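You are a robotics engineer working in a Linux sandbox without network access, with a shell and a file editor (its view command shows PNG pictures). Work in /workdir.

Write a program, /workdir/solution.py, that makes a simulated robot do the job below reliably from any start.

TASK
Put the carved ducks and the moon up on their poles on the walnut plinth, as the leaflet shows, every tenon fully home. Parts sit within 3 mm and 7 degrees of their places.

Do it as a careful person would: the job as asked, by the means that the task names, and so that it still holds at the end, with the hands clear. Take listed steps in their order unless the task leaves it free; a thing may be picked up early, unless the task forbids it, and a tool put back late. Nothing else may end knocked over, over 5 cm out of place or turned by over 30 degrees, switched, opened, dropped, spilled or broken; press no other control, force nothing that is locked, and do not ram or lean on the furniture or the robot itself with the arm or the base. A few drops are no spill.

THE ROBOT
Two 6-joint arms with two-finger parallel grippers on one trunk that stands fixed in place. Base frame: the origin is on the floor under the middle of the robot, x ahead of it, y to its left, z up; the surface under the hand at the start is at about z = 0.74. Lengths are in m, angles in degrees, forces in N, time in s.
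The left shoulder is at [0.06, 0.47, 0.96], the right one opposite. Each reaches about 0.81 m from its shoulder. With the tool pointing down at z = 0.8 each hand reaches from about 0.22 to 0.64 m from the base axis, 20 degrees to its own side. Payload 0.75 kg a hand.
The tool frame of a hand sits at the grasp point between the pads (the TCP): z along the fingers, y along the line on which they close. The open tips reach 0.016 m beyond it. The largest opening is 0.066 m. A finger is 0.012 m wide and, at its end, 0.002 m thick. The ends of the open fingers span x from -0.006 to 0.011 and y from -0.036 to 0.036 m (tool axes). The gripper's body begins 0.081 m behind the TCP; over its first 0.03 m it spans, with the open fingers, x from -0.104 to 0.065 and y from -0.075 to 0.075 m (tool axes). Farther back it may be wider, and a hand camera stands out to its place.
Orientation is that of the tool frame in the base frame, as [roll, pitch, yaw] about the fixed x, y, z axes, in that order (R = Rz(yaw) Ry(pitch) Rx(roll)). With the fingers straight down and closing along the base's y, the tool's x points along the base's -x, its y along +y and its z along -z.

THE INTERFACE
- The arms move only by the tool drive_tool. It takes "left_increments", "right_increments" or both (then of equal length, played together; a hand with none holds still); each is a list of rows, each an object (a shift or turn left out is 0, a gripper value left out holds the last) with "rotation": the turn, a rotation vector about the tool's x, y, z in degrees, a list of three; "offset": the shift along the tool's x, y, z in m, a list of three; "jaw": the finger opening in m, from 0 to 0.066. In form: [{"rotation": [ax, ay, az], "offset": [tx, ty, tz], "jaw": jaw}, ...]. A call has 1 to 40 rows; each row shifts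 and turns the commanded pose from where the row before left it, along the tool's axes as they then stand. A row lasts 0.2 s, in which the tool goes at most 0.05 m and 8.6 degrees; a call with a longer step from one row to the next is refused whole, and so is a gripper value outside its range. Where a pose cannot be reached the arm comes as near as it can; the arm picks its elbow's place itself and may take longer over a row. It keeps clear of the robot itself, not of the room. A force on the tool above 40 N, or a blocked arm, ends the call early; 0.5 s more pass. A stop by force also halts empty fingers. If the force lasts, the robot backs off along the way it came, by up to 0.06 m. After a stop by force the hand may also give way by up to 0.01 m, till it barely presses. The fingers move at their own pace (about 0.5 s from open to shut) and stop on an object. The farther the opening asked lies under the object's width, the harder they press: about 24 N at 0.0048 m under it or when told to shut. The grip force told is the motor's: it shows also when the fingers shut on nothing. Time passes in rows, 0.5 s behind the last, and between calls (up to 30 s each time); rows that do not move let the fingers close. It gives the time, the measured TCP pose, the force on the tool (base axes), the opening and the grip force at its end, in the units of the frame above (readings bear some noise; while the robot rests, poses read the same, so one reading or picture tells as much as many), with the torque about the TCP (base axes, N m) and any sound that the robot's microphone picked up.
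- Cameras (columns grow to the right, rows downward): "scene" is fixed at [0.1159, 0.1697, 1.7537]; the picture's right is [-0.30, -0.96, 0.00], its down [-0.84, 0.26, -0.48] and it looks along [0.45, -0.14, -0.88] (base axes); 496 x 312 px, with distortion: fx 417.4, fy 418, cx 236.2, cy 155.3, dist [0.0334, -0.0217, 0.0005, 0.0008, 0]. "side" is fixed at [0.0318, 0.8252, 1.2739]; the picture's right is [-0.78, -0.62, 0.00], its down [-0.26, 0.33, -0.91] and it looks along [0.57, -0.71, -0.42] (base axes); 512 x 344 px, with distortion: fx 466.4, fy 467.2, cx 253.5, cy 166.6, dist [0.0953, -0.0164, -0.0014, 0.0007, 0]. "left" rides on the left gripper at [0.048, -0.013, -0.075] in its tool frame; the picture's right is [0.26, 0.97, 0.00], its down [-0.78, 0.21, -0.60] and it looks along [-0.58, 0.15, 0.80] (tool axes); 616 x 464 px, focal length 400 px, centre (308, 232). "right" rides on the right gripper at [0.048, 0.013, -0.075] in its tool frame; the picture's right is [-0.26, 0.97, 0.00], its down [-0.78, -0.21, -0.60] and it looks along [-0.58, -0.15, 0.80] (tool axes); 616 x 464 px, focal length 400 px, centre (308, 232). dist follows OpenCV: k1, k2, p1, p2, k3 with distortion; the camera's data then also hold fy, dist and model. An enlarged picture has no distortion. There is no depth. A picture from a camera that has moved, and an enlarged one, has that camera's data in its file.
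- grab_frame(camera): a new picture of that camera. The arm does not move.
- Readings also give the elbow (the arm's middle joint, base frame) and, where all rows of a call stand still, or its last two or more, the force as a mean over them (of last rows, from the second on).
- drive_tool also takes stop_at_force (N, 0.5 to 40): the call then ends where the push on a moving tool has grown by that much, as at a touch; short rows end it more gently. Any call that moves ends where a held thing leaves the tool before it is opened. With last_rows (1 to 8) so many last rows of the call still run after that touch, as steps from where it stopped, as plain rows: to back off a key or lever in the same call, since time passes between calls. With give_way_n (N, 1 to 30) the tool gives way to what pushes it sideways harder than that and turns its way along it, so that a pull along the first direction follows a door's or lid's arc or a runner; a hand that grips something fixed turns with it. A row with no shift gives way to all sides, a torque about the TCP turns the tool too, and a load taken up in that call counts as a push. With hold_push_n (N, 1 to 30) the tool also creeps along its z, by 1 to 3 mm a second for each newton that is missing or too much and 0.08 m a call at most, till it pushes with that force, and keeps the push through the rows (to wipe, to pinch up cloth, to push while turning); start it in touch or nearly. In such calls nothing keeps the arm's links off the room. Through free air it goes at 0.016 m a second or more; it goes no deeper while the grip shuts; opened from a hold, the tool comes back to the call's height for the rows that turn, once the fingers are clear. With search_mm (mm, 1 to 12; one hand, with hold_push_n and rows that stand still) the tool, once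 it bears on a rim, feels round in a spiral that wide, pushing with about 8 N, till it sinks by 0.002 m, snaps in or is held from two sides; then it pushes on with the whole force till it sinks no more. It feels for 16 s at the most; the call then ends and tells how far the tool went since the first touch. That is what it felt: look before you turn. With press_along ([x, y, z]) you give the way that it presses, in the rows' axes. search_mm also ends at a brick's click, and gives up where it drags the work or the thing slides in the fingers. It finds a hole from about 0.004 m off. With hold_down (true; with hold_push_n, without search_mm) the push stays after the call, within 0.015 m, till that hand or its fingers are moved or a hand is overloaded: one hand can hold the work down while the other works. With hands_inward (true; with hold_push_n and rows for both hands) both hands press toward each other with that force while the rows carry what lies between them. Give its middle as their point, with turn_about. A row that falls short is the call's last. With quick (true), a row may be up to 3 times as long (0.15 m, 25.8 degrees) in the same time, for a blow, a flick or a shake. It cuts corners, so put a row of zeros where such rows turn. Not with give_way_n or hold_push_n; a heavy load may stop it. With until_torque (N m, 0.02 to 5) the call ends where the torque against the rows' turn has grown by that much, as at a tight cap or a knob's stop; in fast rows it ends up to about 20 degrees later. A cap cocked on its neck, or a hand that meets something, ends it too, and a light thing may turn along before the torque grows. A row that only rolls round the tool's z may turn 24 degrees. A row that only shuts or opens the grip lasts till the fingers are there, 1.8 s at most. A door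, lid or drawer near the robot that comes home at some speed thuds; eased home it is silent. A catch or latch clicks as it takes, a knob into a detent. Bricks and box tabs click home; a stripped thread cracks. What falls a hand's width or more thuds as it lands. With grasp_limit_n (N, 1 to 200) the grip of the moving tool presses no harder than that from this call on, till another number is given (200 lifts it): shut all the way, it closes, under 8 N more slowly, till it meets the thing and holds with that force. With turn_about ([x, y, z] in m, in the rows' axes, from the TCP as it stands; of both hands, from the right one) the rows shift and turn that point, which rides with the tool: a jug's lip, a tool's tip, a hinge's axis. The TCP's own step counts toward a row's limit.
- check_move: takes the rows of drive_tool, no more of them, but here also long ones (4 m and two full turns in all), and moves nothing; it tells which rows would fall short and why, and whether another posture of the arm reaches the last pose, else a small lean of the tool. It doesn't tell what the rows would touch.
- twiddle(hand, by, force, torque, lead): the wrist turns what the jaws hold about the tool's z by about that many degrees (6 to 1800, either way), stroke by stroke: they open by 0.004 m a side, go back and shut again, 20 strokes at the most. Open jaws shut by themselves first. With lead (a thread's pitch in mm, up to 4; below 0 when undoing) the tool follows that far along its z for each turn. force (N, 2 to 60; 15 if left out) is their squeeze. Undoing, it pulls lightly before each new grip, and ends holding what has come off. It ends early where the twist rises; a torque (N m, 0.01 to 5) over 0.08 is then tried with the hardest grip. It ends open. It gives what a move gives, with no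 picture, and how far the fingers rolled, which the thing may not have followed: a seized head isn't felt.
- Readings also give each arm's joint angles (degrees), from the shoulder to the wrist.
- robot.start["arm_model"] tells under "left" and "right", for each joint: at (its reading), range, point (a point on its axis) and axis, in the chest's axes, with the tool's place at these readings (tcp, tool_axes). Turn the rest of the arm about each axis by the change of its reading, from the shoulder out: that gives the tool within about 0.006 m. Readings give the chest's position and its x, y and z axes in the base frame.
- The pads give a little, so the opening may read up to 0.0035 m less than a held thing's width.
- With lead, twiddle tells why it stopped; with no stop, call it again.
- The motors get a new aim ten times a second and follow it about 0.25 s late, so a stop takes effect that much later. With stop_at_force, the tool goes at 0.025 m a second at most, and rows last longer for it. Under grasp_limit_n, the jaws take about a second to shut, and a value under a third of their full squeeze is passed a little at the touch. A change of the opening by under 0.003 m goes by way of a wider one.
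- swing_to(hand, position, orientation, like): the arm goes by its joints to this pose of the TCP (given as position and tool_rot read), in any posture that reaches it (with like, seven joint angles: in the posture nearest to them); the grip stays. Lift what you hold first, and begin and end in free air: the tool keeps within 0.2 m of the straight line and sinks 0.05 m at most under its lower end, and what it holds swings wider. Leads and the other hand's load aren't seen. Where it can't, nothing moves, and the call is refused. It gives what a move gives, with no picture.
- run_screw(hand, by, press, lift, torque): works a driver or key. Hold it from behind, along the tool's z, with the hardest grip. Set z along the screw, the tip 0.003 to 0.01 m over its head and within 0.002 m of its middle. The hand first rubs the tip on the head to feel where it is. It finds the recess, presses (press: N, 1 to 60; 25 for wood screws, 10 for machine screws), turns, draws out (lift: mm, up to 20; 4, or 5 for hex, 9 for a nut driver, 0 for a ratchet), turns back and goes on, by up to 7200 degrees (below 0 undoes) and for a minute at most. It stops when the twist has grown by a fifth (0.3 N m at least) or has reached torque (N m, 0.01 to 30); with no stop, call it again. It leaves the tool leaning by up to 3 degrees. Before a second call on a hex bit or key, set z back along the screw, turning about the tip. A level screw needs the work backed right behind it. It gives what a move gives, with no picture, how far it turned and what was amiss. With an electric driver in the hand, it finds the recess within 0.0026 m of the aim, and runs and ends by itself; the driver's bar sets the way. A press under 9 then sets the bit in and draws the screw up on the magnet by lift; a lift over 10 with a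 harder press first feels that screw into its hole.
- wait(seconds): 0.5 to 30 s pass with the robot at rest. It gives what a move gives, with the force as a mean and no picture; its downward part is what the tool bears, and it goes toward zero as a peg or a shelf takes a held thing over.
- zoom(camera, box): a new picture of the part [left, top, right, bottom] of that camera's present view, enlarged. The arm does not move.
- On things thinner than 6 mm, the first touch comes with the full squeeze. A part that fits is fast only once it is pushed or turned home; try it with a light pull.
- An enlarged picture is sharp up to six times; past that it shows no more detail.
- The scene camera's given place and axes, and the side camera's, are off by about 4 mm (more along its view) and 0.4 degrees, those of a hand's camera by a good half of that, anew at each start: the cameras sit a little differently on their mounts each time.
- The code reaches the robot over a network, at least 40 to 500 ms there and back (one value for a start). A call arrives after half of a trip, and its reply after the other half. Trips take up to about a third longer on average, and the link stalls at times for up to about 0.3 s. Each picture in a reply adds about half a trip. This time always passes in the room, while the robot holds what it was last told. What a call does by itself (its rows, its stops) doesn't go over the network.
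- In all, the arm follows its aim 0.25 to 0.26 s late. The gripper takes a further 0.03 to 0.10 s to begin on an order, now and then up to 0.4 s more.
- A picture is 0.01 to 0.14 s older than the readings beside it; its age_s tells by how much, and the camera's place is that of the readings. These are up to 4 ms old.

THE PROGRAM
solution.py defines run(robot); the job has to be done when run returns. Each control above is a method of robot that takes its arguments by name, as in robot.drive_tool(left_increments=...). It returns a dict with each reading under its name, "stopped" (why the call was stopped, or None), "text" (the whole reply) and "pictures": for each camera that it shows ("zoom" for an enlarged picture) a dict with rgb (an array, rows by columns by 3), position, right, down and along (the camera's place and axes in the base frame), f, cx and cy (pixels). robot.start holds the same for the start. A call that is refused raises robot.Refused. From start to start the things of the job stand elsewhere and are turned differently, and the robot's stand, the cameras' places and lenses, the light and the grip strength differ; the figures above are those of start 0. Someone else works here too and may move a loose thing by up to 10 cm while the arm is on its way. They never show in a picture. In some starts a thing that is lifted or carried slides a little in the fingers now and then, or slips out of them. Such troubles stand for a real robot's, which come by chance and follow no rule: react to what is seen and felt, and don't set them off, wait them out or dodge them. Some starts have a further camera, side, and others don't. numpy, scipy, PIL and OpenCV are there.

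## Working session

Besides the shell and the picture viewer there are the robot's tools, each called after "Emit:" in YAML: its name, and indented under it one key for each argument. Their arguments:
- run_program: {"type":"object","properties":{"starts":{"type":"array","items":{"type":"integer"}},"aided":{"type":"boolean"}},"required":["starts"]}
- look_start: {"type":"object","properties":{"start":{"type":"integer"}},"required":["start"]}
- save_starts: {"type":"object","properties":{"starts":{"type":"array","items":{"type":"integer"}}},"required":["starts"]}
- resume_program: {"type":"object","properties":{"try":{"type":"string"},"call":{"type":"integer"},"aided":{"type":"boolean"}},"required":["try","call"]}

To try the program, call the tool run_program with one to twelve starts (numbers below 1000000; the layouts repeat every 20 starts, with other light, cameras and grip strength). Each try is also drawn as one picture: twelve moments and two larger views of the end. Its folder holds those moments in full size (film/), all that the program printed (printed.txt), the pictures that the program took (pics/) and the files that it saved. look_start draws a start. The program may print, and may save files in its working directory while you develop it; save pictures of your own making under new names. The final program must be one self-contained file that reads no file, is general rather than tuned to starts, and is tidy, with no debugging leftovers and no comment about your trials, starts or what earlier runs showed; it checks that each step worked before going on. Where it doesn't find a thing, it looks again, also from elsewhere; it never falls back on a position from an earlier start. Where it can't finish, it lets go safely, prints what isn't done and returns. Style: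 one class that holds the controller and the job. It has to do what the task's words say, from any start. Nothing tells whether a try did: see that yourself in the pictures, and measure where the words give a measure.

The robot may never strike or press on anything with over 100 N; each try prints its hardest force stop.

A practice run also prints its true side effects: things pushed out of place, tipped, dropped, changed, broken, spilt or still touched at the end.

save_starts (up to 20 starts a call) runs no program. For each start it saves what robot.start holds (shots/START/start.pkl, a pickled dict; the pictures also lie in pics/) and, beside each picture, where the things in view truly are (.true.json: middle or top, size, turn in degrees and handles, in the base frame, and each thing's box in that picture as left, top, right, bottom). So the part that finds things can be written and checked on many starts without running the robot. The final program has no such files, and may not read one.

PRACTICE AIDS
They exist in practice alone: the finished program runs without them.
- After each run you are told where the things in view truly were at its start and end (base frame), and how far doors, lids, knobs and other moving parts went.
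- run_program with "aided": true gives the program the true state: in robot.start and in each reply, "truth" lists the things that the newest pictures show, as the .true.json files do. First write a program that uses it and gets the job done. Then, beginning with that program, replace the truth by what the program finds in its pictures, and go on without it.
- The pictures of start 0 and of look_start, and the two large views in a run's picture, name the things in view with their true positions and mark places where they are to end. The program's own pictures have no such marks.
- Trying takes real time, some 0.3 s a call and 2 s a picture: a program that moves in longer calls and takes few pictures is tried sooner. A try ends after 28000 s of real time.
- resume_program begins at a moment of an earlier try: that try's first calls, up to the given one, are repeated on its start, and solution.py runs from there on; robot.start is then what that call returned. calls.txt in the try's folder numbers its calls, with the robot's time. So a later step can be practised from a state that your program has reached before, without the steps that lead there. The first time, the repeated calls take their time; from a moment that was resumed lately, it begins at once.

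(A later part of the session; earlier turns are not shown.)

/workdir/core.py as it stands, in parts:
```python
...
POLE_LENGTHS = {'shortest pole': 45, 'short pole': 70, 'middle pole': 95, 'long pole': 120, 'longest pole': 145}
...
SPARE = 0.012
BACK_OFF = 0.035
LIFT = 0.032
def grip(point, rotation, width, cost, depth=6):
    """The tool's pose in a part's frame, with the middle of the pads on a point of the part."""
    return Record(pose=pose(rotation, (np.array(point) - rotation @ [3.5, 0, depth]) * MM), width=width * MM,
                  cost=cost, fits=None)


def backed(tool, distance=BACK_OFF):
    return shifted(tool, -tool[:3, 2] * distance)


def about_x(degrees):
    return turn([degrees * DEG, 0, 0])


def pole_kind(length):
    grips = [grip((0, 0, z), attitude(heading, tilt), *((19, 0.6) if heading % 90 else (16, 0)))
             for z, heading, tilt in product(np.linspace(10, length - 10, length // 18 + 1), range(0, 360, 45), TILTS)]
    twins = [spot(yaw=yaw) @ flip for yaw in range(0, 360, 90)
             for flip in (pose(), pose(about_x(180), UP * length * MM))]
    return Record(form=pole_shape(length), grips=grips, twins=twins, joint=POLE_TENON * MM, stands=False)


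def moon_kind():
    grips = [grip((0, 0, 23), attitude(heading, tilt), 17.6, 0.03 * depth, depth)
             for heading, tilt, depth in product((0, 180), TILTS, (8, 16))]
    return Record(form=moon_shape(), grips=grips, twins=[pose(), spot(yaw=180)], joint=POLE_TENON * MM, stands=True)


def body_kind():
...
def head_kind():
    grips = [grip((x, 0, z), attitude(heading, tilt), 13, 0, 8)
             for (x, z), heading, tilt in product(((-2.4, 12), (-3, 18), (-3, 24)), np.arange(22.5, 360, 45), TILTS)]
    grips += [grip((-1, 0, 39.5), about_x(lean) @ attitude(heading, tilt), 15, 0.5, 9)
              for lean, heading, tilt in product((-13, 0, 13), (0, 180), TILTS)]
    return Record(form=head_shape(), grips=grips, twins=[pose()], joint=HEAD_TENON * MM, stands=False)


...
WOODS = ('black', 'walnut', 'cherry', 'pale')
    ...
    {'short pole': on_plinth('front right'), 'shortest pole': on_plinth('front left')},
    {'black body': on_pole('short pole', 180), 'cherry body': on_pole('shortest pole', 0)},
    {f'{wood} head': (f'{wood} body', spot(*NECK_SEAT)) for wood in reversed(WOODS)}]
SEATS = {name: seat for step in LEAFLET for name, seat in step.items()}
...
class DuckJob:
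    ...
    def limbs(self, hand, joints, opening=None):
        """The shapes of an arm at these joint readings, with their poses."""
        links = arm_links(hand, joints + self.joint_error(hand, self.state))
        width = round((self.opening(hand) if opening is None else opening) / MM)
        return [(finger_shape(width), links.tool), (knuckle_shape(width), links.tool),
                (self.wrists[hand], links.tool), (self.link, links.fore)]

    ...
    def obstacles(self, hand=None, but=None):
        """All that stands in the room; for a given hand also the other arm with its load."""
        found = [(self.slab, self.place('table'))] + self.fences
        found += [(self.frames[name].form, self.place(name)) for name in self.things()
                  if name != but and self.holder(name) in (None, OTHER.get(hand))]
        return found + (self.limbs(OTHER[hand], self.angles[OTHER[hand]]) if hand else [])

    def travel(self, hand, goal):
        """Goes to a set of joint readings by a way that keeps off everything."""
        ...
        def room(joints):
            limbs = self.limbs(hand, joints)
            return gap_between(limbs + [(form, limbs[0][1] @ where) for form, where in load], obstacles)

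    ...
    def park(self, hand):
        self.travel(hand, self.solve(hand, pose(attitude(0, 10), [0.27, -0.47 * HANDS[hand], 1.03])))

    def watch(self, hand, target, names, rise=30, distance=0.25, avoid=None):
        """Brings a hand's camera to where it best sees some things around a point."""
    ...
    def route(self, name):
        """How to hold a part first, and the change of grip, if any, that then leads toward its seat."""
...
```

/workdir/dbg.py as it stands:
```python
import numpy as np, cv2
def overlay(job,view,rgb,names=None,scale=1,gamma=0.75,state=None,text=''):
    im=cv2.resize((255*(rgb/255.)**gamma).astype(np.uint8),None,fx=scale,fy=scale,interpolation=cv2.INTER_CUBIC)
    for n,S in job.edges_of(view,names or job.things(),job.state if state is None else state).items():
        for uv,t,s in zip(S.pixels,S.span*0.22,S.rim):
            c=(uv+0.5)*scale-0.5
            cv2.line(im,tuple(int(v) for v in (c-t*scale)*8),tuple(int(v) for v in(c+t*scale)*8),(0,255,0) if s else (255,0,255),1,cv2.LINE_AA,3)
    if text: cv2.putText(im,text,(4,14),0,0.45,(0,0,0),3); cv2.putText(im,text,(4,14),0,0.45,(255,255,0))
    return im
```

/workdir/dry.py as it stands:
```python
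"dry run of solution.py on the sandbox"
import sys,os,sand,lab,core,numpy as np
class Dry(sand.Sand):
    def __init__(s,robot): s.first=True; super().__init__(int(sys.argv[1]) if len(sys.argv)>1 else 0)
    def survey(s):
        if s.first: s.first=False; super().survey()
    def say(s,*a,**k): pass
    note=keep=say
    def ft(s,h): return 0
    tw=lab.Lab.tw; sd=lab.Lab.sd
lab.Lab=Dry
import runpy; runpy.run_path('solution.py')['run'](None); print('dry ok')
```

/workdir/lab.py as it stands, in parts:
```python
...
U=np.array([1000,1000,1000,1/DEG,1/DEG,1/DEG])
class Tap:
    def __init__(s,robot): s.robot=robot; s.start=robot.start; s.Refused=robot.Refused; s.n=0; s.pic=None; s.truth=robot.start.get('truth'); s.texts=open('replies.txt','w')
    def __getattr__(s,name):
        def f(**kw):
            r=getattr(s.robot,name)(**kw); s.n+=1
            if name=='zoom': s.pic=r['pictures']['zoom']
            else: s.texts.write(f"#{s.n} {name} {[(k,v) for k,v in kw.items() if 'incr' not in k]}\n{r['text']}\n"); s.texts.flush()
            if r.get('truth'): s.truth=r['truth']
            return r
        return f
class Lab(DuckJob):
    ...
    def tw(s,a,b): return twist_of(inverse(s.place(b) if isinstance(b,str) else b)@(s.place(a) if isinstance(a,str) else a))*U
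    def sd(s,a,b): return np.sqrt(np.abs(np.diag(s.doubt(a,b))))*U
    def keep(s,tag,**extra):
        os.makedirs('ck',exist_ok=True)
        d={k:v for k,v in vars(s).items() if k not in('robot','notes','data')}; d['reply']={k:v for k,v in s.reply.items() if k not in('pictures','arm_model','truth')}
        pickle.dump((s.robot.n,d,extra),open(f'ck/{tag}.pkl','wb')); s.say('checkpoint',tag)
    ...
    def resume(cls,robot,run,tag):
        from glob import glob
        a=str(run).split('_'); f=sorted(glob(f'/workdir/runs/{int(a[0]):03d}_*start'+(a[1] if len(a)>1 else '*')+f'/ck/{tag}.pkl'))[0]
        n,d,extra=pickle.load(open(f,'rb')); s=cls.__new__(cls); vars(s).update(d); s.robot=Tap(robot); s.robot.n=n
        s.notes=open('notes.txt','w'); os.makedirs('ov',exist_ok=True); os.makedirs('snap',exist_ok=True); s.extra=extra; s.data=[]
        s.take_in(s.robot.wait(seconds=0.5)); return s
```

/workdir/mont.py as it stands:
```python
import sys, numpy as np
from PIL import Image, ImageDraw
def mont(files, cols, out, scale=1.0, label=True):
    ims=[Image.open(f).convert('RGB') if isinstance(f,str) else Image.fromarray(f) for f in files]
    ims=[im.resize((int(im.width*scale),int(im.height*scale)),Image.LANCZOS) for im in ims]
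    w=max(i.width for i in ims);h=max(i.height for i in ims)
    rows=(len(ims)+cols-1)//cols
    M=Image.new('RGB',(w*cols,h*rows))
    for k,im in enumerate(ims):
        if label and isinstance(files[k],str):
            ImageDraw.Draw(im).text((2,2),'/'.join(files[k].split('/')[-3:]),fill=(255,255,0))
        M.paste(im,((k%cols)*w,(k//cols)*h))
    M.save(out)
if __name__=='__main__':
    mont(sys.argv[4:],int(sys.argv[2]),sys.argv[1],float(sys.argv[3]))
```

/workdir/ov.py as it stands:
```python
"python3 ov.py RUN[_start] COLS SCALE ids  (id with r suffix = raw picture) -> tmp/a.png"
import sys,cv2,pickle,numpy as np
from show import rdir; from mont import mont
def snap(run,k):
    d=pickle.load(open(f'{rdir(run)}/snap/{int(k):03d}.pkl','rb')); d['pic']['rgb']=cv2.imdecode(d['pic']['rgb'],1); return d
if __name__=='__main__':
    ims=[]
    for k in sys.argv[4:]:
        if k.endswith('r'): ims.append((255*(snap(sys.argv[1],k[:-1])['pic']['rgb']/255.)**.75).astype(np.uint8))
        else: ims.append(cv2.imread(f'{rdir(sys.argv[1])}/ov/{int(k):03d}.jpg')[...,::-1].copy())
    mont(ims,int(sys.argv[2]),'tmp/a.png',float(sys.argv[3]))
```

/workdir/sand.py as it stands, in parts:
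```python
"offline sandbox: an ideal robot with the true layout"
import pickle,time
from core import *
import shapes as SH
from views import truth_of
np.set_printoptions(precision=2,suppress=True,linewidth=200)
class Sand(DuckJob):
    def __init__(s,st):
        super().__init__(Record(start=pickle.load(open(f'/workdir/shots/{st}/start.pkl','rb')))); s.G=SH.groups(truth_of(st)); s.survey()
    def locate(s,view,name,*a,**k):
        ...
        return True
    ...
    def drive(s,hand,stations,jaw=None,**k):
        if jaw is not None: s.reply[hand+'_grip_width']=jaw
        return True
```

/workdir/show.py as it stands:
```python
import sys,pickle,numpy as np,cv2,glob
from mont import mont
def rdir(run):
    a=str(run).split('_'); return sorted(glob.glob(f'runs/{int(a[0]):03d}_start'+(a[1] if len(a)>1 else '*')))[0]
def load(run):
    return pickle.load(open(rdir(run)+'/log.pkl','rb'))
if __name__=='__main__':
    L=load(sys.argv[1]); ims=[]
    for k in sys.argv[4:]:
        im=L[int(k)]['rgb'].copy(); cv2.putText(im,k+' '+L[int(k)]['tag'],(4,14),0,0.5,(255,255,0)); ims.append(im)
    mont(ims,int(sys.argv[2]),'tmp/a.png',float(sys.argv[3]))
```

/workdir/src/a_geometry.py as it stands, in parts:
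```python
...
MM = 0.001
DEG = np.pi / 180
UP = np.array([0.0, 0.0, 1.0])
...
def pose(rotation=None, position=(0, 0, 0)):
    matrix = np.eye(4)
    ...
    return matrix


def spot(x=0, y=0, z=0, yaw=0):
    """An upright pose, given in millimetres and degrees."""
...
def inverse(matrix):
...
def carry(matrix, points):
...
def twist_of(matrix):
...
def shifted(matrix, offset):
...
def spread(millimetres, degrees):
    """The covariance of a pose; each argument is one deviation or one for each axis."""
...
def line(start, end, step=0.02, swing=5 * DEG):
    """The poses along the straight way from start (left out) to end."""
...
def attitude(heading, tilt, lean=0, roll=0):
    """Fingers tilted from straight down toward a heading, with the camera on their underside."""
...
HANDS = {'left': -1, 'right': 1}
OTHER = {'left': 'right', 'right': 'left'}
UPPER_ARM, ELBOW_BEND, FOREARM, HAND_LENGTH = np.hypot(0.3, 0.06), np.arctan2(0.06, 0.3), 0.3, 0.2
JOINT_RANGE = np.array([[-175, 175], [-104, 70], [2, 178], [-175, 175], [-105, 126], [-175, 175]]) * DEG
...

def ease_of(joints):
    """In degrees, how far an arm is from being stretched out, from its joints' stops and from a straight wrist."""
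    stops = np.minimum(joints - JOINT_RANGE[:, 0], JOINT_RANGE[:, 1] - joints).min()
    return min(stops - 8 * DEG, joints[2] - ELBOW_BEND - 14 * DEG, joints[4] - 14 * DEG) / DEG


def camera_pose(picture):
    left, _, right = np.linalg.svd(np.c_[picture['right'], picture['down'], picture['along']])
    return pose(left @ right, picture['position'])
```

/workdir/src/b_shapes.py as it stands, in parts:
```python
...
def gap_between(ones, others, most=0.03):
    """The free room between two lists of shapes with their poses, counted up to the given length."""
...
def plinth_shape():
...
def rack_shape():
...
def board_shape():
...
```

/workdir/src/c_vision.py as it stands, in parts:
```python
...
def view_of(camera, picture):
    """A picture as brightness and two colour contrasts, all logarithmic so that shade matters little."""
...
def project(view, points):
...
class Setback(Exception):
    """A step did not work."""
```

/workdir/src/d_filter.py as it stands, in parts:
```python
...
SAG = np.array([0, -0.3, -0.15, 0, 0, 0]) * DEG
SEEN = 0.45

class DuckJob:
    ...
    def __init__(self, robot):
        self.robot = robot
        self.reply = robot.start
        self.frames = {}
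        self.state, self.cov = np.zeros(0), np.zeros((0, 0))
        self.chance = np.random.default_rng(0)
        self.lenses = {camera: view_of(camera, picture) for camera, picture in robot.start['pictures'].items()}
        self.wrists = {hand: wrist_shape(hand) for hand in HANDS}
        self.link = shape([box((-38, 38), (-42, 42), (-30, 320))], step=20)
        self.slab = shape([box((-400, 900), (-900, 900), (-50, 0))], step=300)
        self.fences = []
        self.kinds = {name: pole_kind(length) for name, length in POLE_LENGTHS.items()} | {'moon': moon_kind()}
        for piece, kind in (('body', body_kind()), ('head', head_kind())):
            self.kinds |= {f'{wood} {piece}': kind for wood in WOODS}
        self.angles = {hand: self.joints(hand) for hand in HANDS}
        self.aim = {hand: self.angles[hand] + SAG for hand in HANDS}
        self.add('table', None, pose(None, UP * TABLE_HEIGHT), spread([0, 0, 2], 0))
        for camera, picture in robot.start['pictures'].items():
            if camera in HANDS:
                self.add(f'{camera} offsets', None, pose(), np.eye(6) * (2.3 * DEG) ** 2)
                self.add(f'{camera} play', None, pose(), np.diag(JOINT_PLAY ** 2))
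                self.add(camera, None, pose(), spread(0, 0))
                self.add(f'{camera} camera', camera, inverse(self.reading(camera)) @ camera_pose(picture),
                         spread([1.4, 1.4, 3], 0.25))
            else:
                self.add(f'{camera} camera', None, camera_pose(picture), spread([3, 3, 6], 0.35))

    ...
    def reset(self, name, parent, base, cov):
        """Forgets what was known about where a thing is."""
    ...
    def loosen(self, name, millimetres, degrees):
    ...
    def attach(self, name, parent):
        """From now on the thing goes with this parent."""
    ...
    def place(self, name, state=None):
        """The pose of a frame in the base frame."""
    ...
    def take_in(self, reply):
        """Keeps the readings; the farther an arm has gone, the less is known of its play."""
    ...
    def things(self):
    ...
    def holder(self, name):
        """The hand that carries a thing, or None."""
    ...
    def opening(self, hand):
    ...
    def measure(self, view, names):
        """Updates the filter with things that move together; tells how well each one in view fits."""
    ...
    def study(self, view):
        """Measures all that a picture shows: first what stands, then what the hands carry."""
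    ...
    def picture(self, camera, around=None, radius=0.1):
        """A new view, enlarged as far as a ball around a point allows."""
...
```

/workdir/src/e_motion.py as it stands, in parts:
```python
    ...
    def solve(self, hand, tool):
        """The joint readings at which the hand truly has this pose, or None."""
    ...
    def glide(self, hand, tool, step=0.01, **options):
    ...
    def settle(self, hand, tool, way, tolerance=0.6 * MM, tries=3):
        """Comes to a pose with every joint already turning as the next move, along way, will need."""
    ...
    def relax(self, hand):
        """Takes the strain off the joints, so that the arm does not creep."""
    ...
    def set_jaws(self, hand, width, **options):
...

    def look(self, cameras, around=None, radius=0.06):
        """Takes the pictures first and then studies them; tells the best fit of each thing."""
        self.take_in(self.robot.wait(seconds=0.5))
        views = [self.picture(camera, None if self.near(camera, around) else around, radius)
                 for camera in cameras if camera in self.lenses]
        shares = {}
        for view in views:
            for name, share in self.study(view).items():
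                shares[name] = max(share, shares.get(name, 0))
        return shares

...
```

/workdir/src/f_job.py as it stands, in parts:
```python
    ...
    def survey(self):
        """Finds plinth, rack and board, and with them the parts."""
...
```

```bash
cd /workdir && python3 - <<'E'
s=open('src/a_geometry.py').read()
old=s[s.index('def ease_of'):s.index('def camera_pose')]
new='''def ease_of(joints):
    """About in degrees, how far an arm is from being stretched out, from its stops and from a straight wrist."""
    stops = np.minimum(joints - JOINT_RANGE[:, 0], JOINT_RANGE[:, 1] - joints) / DEG
    return min(*(stops - [8, 2, 8, 8, 8, 8]) * [1, 2, 1, 1, 1, 1], (joints[2] - ELBOW_BEND) / DEG - 14,
               joints[4] / DEG - 14)


'''
s=s.replace(old,new); open('src/a_geometry.py','w').write(s)
s=open('src/e_motion.py').read()
old=s[s.index('    def look'):]
new='''    # ------------------------------------------------------------ looking

    def look(self, cameras, around=None, radius=0.06):
        """Takes the pictures first and then studies them; tells the best fit of each thing."""
        self.take_in(self.robot.wait(seconds=0.5))
        self.views = []
        for camera in cameras:
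            close = around is None or np.linalg.norm(self.place(f'{camera} camera')[:3, 3] - around) < 0.17
            self.views.append(self.picture(camera, None if close else around, radius))
        for name in self.things():
            if self.frames[name].parent in HANDS:
                self.loosen(name, 0.5, 1)
            elif self.frames[name].parent == 'table':
                self.loosen(name, [0.15, 0.15, 0], [0, 0, 0.05])
        return self.study_all()

    def study_all(self):
        shares = {}
        for view in self.views:
            for name, share in self.study(view).items():
                shares[name] = max(share, shares.get(name, 0))
        return shares

    def base_of(self, name):
        """The thing on the table, or in a hand, that this one stands on."""
        parent = self.frames[name].parent
        return name if parent == 'table' or parent in HANDS else self.base_of(parent)

    def recall(self, name):
        """Seeks a thing near its known place in the last pictures."""
        moved = self.base_of(name)
        family = [other for other in self.things() if self.base_of(other) == moved]
        for loose, names in ((moved, family), (name, [name]))[:1 + (moved != name)]:
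            for view in self.views:
                before = self.state.copy(), self.cov.copy()
                self.loosen(loose, *((4, 10) if self.holder(name) else ([8, 8, 0], [0, 0, 6])))
                if self.measure(view, names).get(name, 0) > SURE:
                    self.study_all()
                    return True
                self.state, self.cov = before
        return False

    def see(self, names, cameras, around=None, radius=0.06):
        """Looks, and makes sure that the named things are where the filter has them."""
        shares = self.look(cameras, around, radius)
        for name in names:
            if shares.get(name, 0) < SURE and not self.recall(name) and shares.get(name, 0) < SEEN + 0.05:
                raise Setback(f'the {name} is not where it was')

'''
s=s.replace(old,new); open('src/e_motion.py','w').write(s)
s=open('src/d_filter.py').read().replace("SEEN = 0.45","SEEN, SURE = 0.45, 0.62").replace("        self.fences = []\n","        self.fences, self.views = [], []\n"); open('src/d_filter.py','w').write(s)
s=open('src/f_job.py').read()
s+='''        for hand, names in (('left', ('rack', 'plinth')), ('right', ('board', 'plinth'))):
            for name in names:
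                self.watch(hand, carry(self.place(name), UP * 0.04), [name], 55, 0.3)
                self.look([hand])
            self.park(hand)

'''
open('src/f_job.py','w').write(s)
E
cat > src/g_hands.py <<'E'
    # ------------------------------------------------------------ taking and placing

    def approach(self, hand, tools):
        """Travels to the first of some poses that is within reach and free; an idle other arm makes room."""
        load = self.load(hand)
        reachable = [joints for joints in (self.solve(hand, tool) for tool in tools)
                     if joints is not None and ease_of(joints) > -2]
        if not reachable:
            raise Setback('a place is out of reach')
        rooms = [gap_between(self.limbs(hand, joints) + [(form, self.limbs(hand, joints)[0][1] @ where)
                                                         for form, where in load], self.obstacles(), 0.015)
                 for joints in reachable]
        goal, other = reachable[int(np.argmax(rooms))], OTHER[hand]
        if not self.load(other) and gap_between(self.limbs(hand, goal), self.limbs(other, self.angles[other]),
                                                0.08) < 0.08:
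            self.park(other)
        self.travel(hand, goal)

    def take(self, name, hand, hold):
        """Shuts a hand on a part that stands, lies or is held by the other hand."""
        def goal(back=0.0):
            return backed(self.place(name) @ hold.pose, back)

        giver = self.holder(name)
        cameras = [hand, giver] if giver else [hand]
        self.set_jaws(hand, hold.width + SPARE)
        self.approach(hand, [shifted(goal(back), UP * up) for back, up in ((0.07, 0), (0.05, 0.03), (0.02, 0.06),
                                                                           (BACK_OFF, 0))])
        self.see([name], cameras)
        self.glide(hand, goal(BACK_OFF))
        self.settle(hand, goal(0.025), goal()[:3, 2], 2 * MM)
        self.see([name], cameras)
        self.glide(hand, goal(0.012))
        self.settle(hand, goal(), goal()[:3, 2], 0.9 * MM)
        self.relax(hand)
        self.set_jaws(hand, 0)
        if abs(self.opening(hand) + MM - hold.width) > 4 * MM:
            self.let_go(hand, hold.width)
            raise Setback(f'the fingers missed the {name}')
        self.attach(name, hand)
        self.loosen(name, 1.5, 4)
        if giver:
            self.let_go(giver, self.opening(giver))
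        else:
            self.lift(hand)
        self.see([name], cameras)

    def lift(self, hand):
        start = self.place(hand)
        self.glide(hand, shifted(start, UP * 0.012), 0.004)
        self.glide(hand, shifted(start, UP * LIFT))

    def let_go(self, hand, width):
        self.relax(hand)
        self.set_jaws(hand, width + SPARE)
        self.glide(hand, backed(self.place(hand)))

    def holding(self, name, where):
        """The hand's pose that brings its part to a pose."""
        return where @ inverse(self.place(name)) @ self.place(self.holder(name))

    def put_down(self, name, where):
        hand = self.holder(name)
        self.approach(hand, [self.holding(name, shifted(where, UP * LIFT))])
        self.see([name], [hand, 'scene'], where[:3, 3], 0.1)
        self.glide(hand, self.holding(name, shifted(where, UP * 0.012)))
        self.settle(hand, self.holding(name, shifted(where, UP * 0.005)), -UP, 1.5 * MM)
        self.glide(hand, self.holding(name, shifted(where, -UP * 0.002)), 0.003)
        self.let_go(hand, self.opening(hand))
        self.reset(name, 'table', inverse(self.place('table')) @ where, spread([3, 3, 0.2], [0.3, 0.3, 4]))
        self.see([name], [hand])

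    def mount(self, name, twin):
        """Lines a held part up over its seat, lowers it home and lets it go."""
        hand, (support, seat) = self.holder(name), SEATS[name]
        joint, other = self.kinds[name].joint, OTHER[self.holder(name)]

        def over(height):
            return self.holding(name, self.place(support) @ seat @ pose(None, UP * height) @ twin)

        def miss():
            return twist_of(inverse(self.place(support) @ seat) @ self.place(name) @ inverse(twin))

        def check(cameras):
            self.see([name, support], cameras, carry(self.place(support) @ seat, UP * 0.012), 0.05)

        self.approach(hand, [over(LIFT + up) for up in (0.01, 0)])
        self.watch(other, carry(self.place(support) @ seat, UP * 0.015), [support, name], 25)
        self.see([name, support], [other, hand])
        for _ in range(4):
            self.glide(hand, over(joint + 0.008))
            self.settle(hand, over(joint + 0.004), -UP, 1.2 * MM)
            self.relax(hand)
            check([other, hand] + self.fixed)
            self.settle(hand, over(joint + 0.0025), -UP, 0.5 * MM, 5)
            self.glide(hand, over(joint - 0.006), 0.003, pace=0.1)
            if miss()[2] < joint - 0.003:
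                self.glide(hand, over(-MM), 0.003, pace=0.1)
                self.loosen(self.base_of(support), [0.7, 0.7, 0], [0, 0, 0.3])
                check([other, hand])
                if miss()[2] < joint / 3 and np.linalg.norm(miss()[:2]) < 2 * MM:
                    self.let_go(hand, self.opening(hand))
                    self.reset(name, support, seat, spread([0.15, 0.15, 0.2], [0.3, 0.3, 0.8]))
                    check([other, hand])
                    return
            self.glide(hand, shifted(self.place(hand), UP * (joint + 0.008 - miss()[2])))
            self.loosen(self.base_of(support), [1, 1, 0], [0, 0, 0.5])
            check([other, hand])
        raise Setback(f'the {name} did not go into its seat')

    def install(self, name):
        for _ in range(8):
            way = self.route(name)
            if not self.holder(name):
                self.take(name, way.start.hand, way.start.hold)
            elif not way.change:
                return self.mount(name, inverse(self.place(SEATS[name][0]) @ SEATS[name][1]) @ way.end.where)
            elif way.change.taker:
                self.approach(way.start.hand, [self.holding(name, way.change.where)])
                self.take(name, way.change.taker.hand, way.change.taker.hold)
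            else:
                self.put_down(name, way.change.where)
        raise Setback(f'the {name} never came to a grip that suits its seat')

E
python3 - <<'E'
s=open('/workdir/src/d_filter.py').read().replace("        self.wrists = {","        self.fixed = [camera for camera in self.lenses if camera not in HANDS]\n        self.wrists = {"); open('/workdir/src/d_filter.py','w').write(s)
s=open('/workdir/lab.py').read()
s=s.replace("if k not in('robot','notes','data')","if k not in('robot','notes','data','views','kinds')").replace("s.extra=extra;","s.extra=extra; s.views=[]; s.kinds=KINDS(); [setattr(s.frames[n],'form',k.form) for n,k in s.kinds.items()];")
s=s.replace("class Tap:","""def KINDS():
    k={name: pole_kind(length) for name, length in POLE_LENGTHS.items()} | {'moon': moon_kind()}
    for piece, kind in (('body', body_kind()), ('head', head_kind())): k |= {f'{wood} {piece}': kind for wood in WOODS}
    return k
class Tap:""")
open('/workdir/lab.py','w').write(s)
s=open('/workdir/sand.py').read().replace("s.reply[hand+'_grip_width']=jaw","s.reply[hand+'_grip_width']=jaw or s.opening(hand)-SPARE-MM"); open('/workdir/sand.py','w').write(s)
E
./mk.sh; cat > solution.py <<'E'
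import sys; sys.path.insert(0,'/workdir')
from lab import *
def show(j,n,h,poses):
    "hold the part in several attitudes before the other camera"
    o=OTHER[h]
    for R in poses:
        T=j.holding(n,pose(R,[.33,0,.93]))
        q=j.solve(h,T)
        if q is None or ease_of(q)<0: j.say('skip'); continue
        j.park(o); j.approach(h,[T]); j.watch(o,carry(j.place(n),j.frames[n].form.centre),[n],20,0.2); j.relax(h); j.relax(o)
        s=j.look([h,o,'scene','side'],carry(j.place(n),j.frames[n].form.centre),0.045); j.say('show',j.k,round(s.get(n,0),2),j.tw(n,j.place(h)@inverse(G.pose)))
def run(robot):
    global G
    t0=time.time(); j=Lab(robot); j.survey(); j.keep('survey'); h='right'; n='black body'
    G=grip((10,0,15),about_x(10)@attitude(180-25,20),33,0,8)
    j.take(n,h,G); j.say('took',j.tw(n,j.place(h)@inverse(G.pose)),j.sd(n,h),j.ft(h))
    for k in range(2):
        j.robot.wait(seconds=30); j.see([n],[h]); j.say('later',j.tw(n,j.place(h)@inverse(G.pose)),j.ft(h))
    j.keep('held')
    tools=[attitude(70,80,0,0),attitude(70,80,0,80),attitude(70,80,0,-80),attitude(60,105,0,0)]
    show(j,n,h,[R@(inverse(j.place(h))@j.place(n))[:3,:3] for R in tools])
    j.park('left'); j.put_down(n,j.place('table')@spot(360,0,0,-90)); j.keep('down'); j.say('real',time.time()-t0)
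E
python3 dry.py 0
```

```text
Traceback (most recent call last):
  File "/workdir/dry.py", line 12, in <module>
    import runpy; runpy.run_path('solution.py')['run'](None); print('dry ok')
                  ~~~~~~~~~~~~~~~~~~~~~~~~~~~~~~~~~~~~^^^^^^
  File "solution.py", line 18, in run
    j.robot.wait(seconds=30); j.see([n],[h]); j.say('later',j.tw(n,j.place(h)@inverse(G.pose)),j.ft(h))
    ^^^^^^^^^^^^
AttributeError: 'types.SimpleNamespace' object has no attribute 'wait'
```

```bash
cd /workdir && sed -i "s/super().__init__(Record(start=/super().__init__(Record(wait=lambda **k:0,start=/" sand.py && sed -i 's/def say(s,\*a,\*\*k): pass/k=0\n    def say(s,*a,**k): print(a[0],end="; ")/' dry.py && python3 dry.py 0
```

```text
survey; took; later; later; held; show; show; show; skip; down; real; dry ok
```

Emit:
run_program:
  starts: [0]

```text
start 0: the program ran to its end; ended at 319 s after 98 calls; force stops 0; side effects: none; picture: runs/015_start0/film.png
truly, at the start (base frame, m): walnut plinth middle [0.546, 0.125, 0.758], turned -85.0 degrees; shortest pole middle [0.51, 0.345, 0.787], turned -90.0 degrees; cherry duck body middle [0.587, -0.11, 0.767], turned -90.0 degrees; cherry duck head middle [0.523, -0.216, 0.781], turned -90.0 degrees; short pole middle [0.51, 0.475, 0.8], turned -90.0 degrees; black duck body middle [0.459, -0.11, 0.767], turned -90.0 degrees; black duck head middle [0.651, -0.216, 0.781], turned -90.0 degrees; middle pole middle [0.51, 0.41, 0.812], turned -90.0 degrees; pale duck body middle [0.523, -0.11, 0.767], turned -90.0 degrees; pale duck head middle [0.459, -0.216, 0.781], turned -90.0 degrees; long pole middle [0.61, 0.475, 0.825], turned -90.0 degrees; walnut duck body middle [0.651, -0.11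, 0.767], turned -90.0 degrees; walnut duck head middle [0.587, -0.216, 0.781], turned -90.0 degrees; longest pole middle [0.61, 0.41, 0.837], turned -90.0 degrees; gilded moon middle [0.61, 0.345, 0.789], turned -90.0 degrees; duck board middle [0.555, -0.155, 0.751], turned -90.0 degrees
truly, at the end (base frame, m): walnut plinth middle [0.546, 0.125, 0.758], turned -85.0 degrees; shortest pole middle [0.51, 0.345, 0.787], turned -90.0 degrees; cherry duck body middle [0.587, -0.11, 0.767], turned -90.0 degrees; cherry duck head middle [0.523, -0.215, 0.781], turned -90.0 degrees; short pole middle [0.51, 0.475, 0.8], turned -90.0 degrees; black duck body middle [0.356, 0.001, 0.758], turned -90.0 degrees; black duck head middle [0.651, -0.215, 0.781], turned -90.0 degrees; middle pole middle [0.51, 0.41, 0.812], turned -90.0 degrees; pale duck body middle [0.523, -0.11, 0.767], turned -90.0 degrees; pale duck head middle [0.459, -0.215, 0.781], turned -90.0 degrees; long pole middle [0.61, 0.475, 0.825], turned -90.0 degrees; walnut duck body middle [0.651, -0.11, 0.767], turned -90.0 degrees; walnut duck head middle [0.587, -0.215, 0.781], turned -90.0 degrees; longest pole middle [0.61, 0.41, 0.837], turned -90.0 degrees; gilded moon middle [0.61, 0.345, 0.789], turned -90.0 degrees; duck board middle [0.555, -0.155, 0.751], turned -90.0 degrees
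[34] checkpoint survey
[52] took [ -0.38   5.9    2.99   5.53   0.07 -22.62] [0.32 0.18 0.39 0.28 0.22 0.19] (array([ 1.2,  0. , -5.3]), array([ 0.03, -0.1 ,  0.01]), 31.2, 24.0)
[55] later [ -0.27   5.95   3.01   5.65  -0.03 -22.99] (array([ 1.8,  1.6, -1.4]), array([-0.01, -0.03,  0.07]), 30.8, 23.5)
[58] later [ -0.22   5.99   3.01   5.78  -0.12 -23.31] (array([ 0.6,  0.8, -1.4]), array([ 0.01, -0.01,  0.  ]), 30.700000000000003, 24.7)
[58] checkpoint held
[58] skip
[70] show 26 0.85 [  0.14   5.9    2.88   6.02  -0.52 -23.79]
[82] show 30 0.85 [  0.05   6.15   2.97   6.02  -0.24 -24.08]
[82] skip
[98] checkpoint down
[98] real 467.0814309120178
```

```bash
cd /workdir && for d in runs/005_* runs/013* runs/014* runs/015*; do echo $d $(stat -c '%y' $d/printed.txt | cut -c12-19) $(ls -t $d/pics | head -1) $(tail -1 $d/calls.txt); done; python3 - <<'E'
import os,glob
fs=sorted(glob.glob('/workdir/runs/015_start0/snap/*')); t0=os.path.getmtime(fs[0]); print([round(os.path.getmtime(f)-t0) for f in fs])
L=[l.split() for l in open('/workdir/runs/015_start0/calls.txt')]
p=0; print(' '.join(f"{l[3][0]}{float(l[1])-float(k[1]):.1f}" for k,l in zip(L,L[1:])))
E
python3 ov.py 15 4 0.72 18 19 22 23 24 26 27 28
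```

```text
runs/005_start13 16:38:00 000_left.json 20 6.9 s zoom
runs/005_start6 16:38:02 000_left.json 20 10.5 s zoom
runs/005_start8 16:38:09 000_left.json 20 13.1 s zoom
runs/013_start0 17:20:50 000_left.json 134 260.7 s zoom
runs/014_start0 17:32:04 000_left.json 119 233.8 s zoom
runs/015_start0 17:49:29 000_left.json 98 318.5 s zoom
[0, 2, 5, 8, 10, 13, 26, 39, 68, 80, 115, 124, 147, 198, 249, 311, 311, 311, 311, 355, 356, 356, 356, 396, 396, 420]
d9.7 d4.2 z0.3 d9.2 d1.3 z0.2 z1.2 z1.0 z1.2 z0.7 z0.7 z0.8 z0.9 z0.8 z1.5 z0.7 d8.4 w1.3 z0.2 d7.3 w1.3 z0.3 d11.0 d2.0 d9.6 d1.5 w1.3 z0.3 d6.2 w1.3 z0.3 d10.5 d5.8 d1.5 d8.9 d2.5 w1.3 z0.2 d3.2 d1.8 w1.2 z0.3 d2.1 d2.0 d1.8 d1.0 d1.2 d1.8 d1.6 w1.2 z0.3 w32.8 w1.3 z0.3 w32.2 w1.3 z0.3 d2.9 d9.0 d2.7 d9.5 d4.0 d1.0 d1.0 w1.3 z0.2 z0.5 z0.4 z0.4 d11.1 d4.2 d6.3 d9.3 d1.8 d1.2 d1.0 w1.3 z0.3 z0.7 z0.4 z0.4 d10.7 d1.8 d8.9 d2.4 w1.5 z0.3 z0.4 d3.8 d1.8 d1.8 d1.3 d1.0 d1.2 d1.8 w1.3 z0.3
```

View /workdir/tmp/a.png

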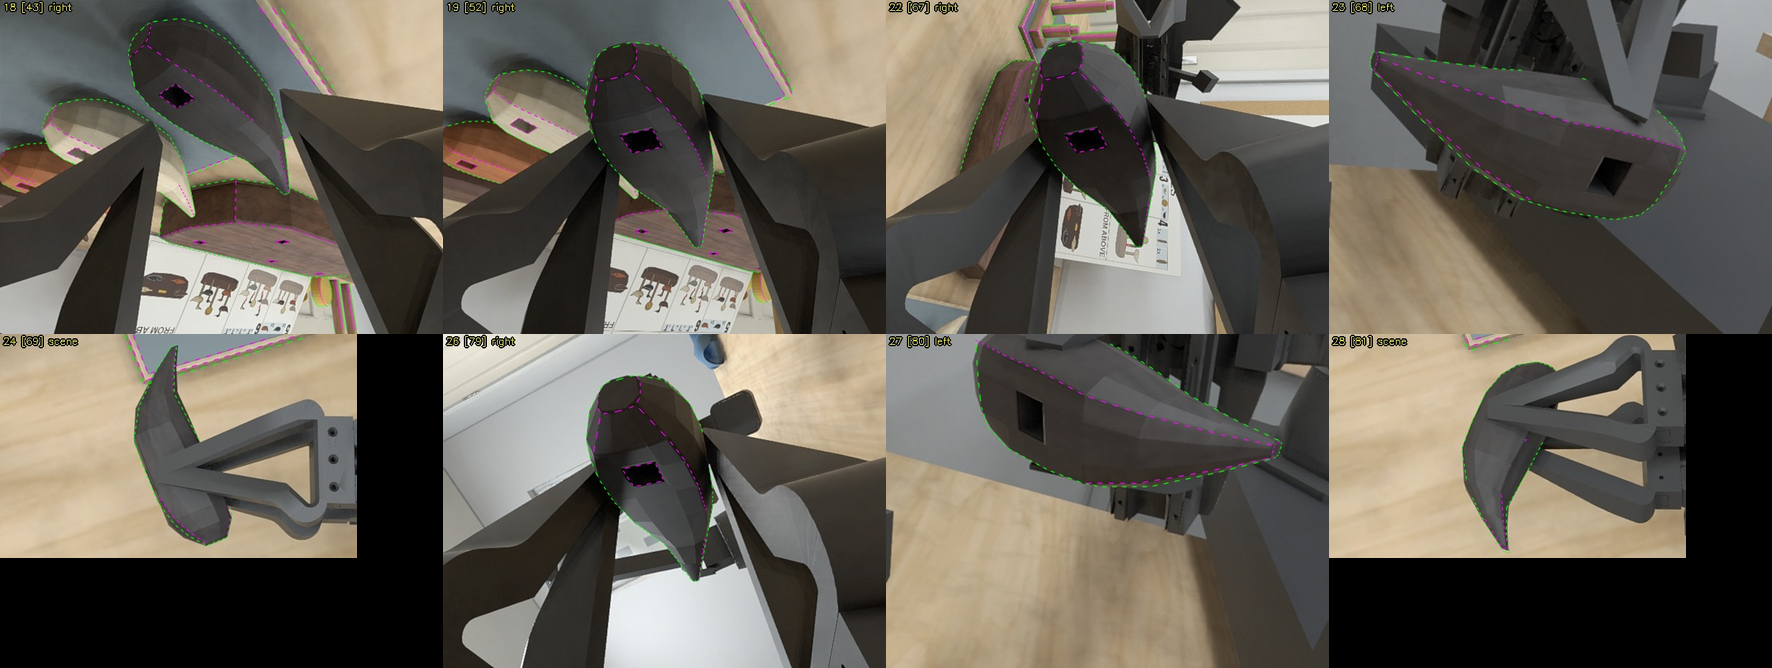

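```bash
cd /workdir && cat > rs.py <<'E'
"restore a filter snapshot offline"
import pickle,ov
from lab import *
from show import rdir
class Off(DuckJob):
    tw=Lab.tw; sd=Lab.sd
def restore(run,k,which='after'):
    d=ov.snap(run,k); S=d[which]; j=Off(Record(start=pickle.load(open('/workdir/shots/0/start.pkl','rb'))))
    forms={n:k.form for n,k in j.kinds.items()}|dict(plinth=plinth_shape(),rack=rack_shape(),board=board_shape())
    j.frames={n:Record(parent=p,base=b,at=at,form=forms.get(n)) for n,(p,b,at) in S['frames'].items()}
    j.state,j.cov,j.reply,j.angles,j.aim=S['state'].copy(),S['cov'].copy(),S['reply'],S['angles'],S['aim']
    v=view_of(d['camera'],d['pic']); v.pic=d['pic']; return j,v
def rect(j,v,n,z,xs,ys,s=10):
    X,Y=np.meshgrid(np.arange(*xs,1/s),np.arange(*ys,1/s)); P=np.stack([X,Y,X*0+z],-1)*MM
    uv=project(v,carry(inverse(j.place(v.camera+' camera'))@j.place(n),P)).astype(np.float32)
    return cv2.remap(v.pic['rgb'],uv,None,cv2.INTER_CUBIC)
E
python3 - <<'E'
from rs import *; from mont import mont
ims=[]
for k,z,x0 in((23,0,0),(27,0,0),(19,28.1,14)):
    j,v=restore(15,k); im=rect(j,v,'black body',z,(x0,x0+30),(-12,12),20); im=(255*np.clip(im/110.,0,1)**.7).astype(np.uint8)
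    for x in range(0,30,5): cv2.line(im,(x*20,0),(x*20,480),(0,255,0)); cv2.putText(im,str(x+x0),(x*20+2,14),0,.5,(255,255,0))
    for y in(-5,0,5): cv2.line(im,(0,(y+12)*20),(600,(y+12)*20),(0,255,0))
    ims.append(im)
mont(ims,3,'tmp/a.png',1)
E
```

```text
(no output)
```

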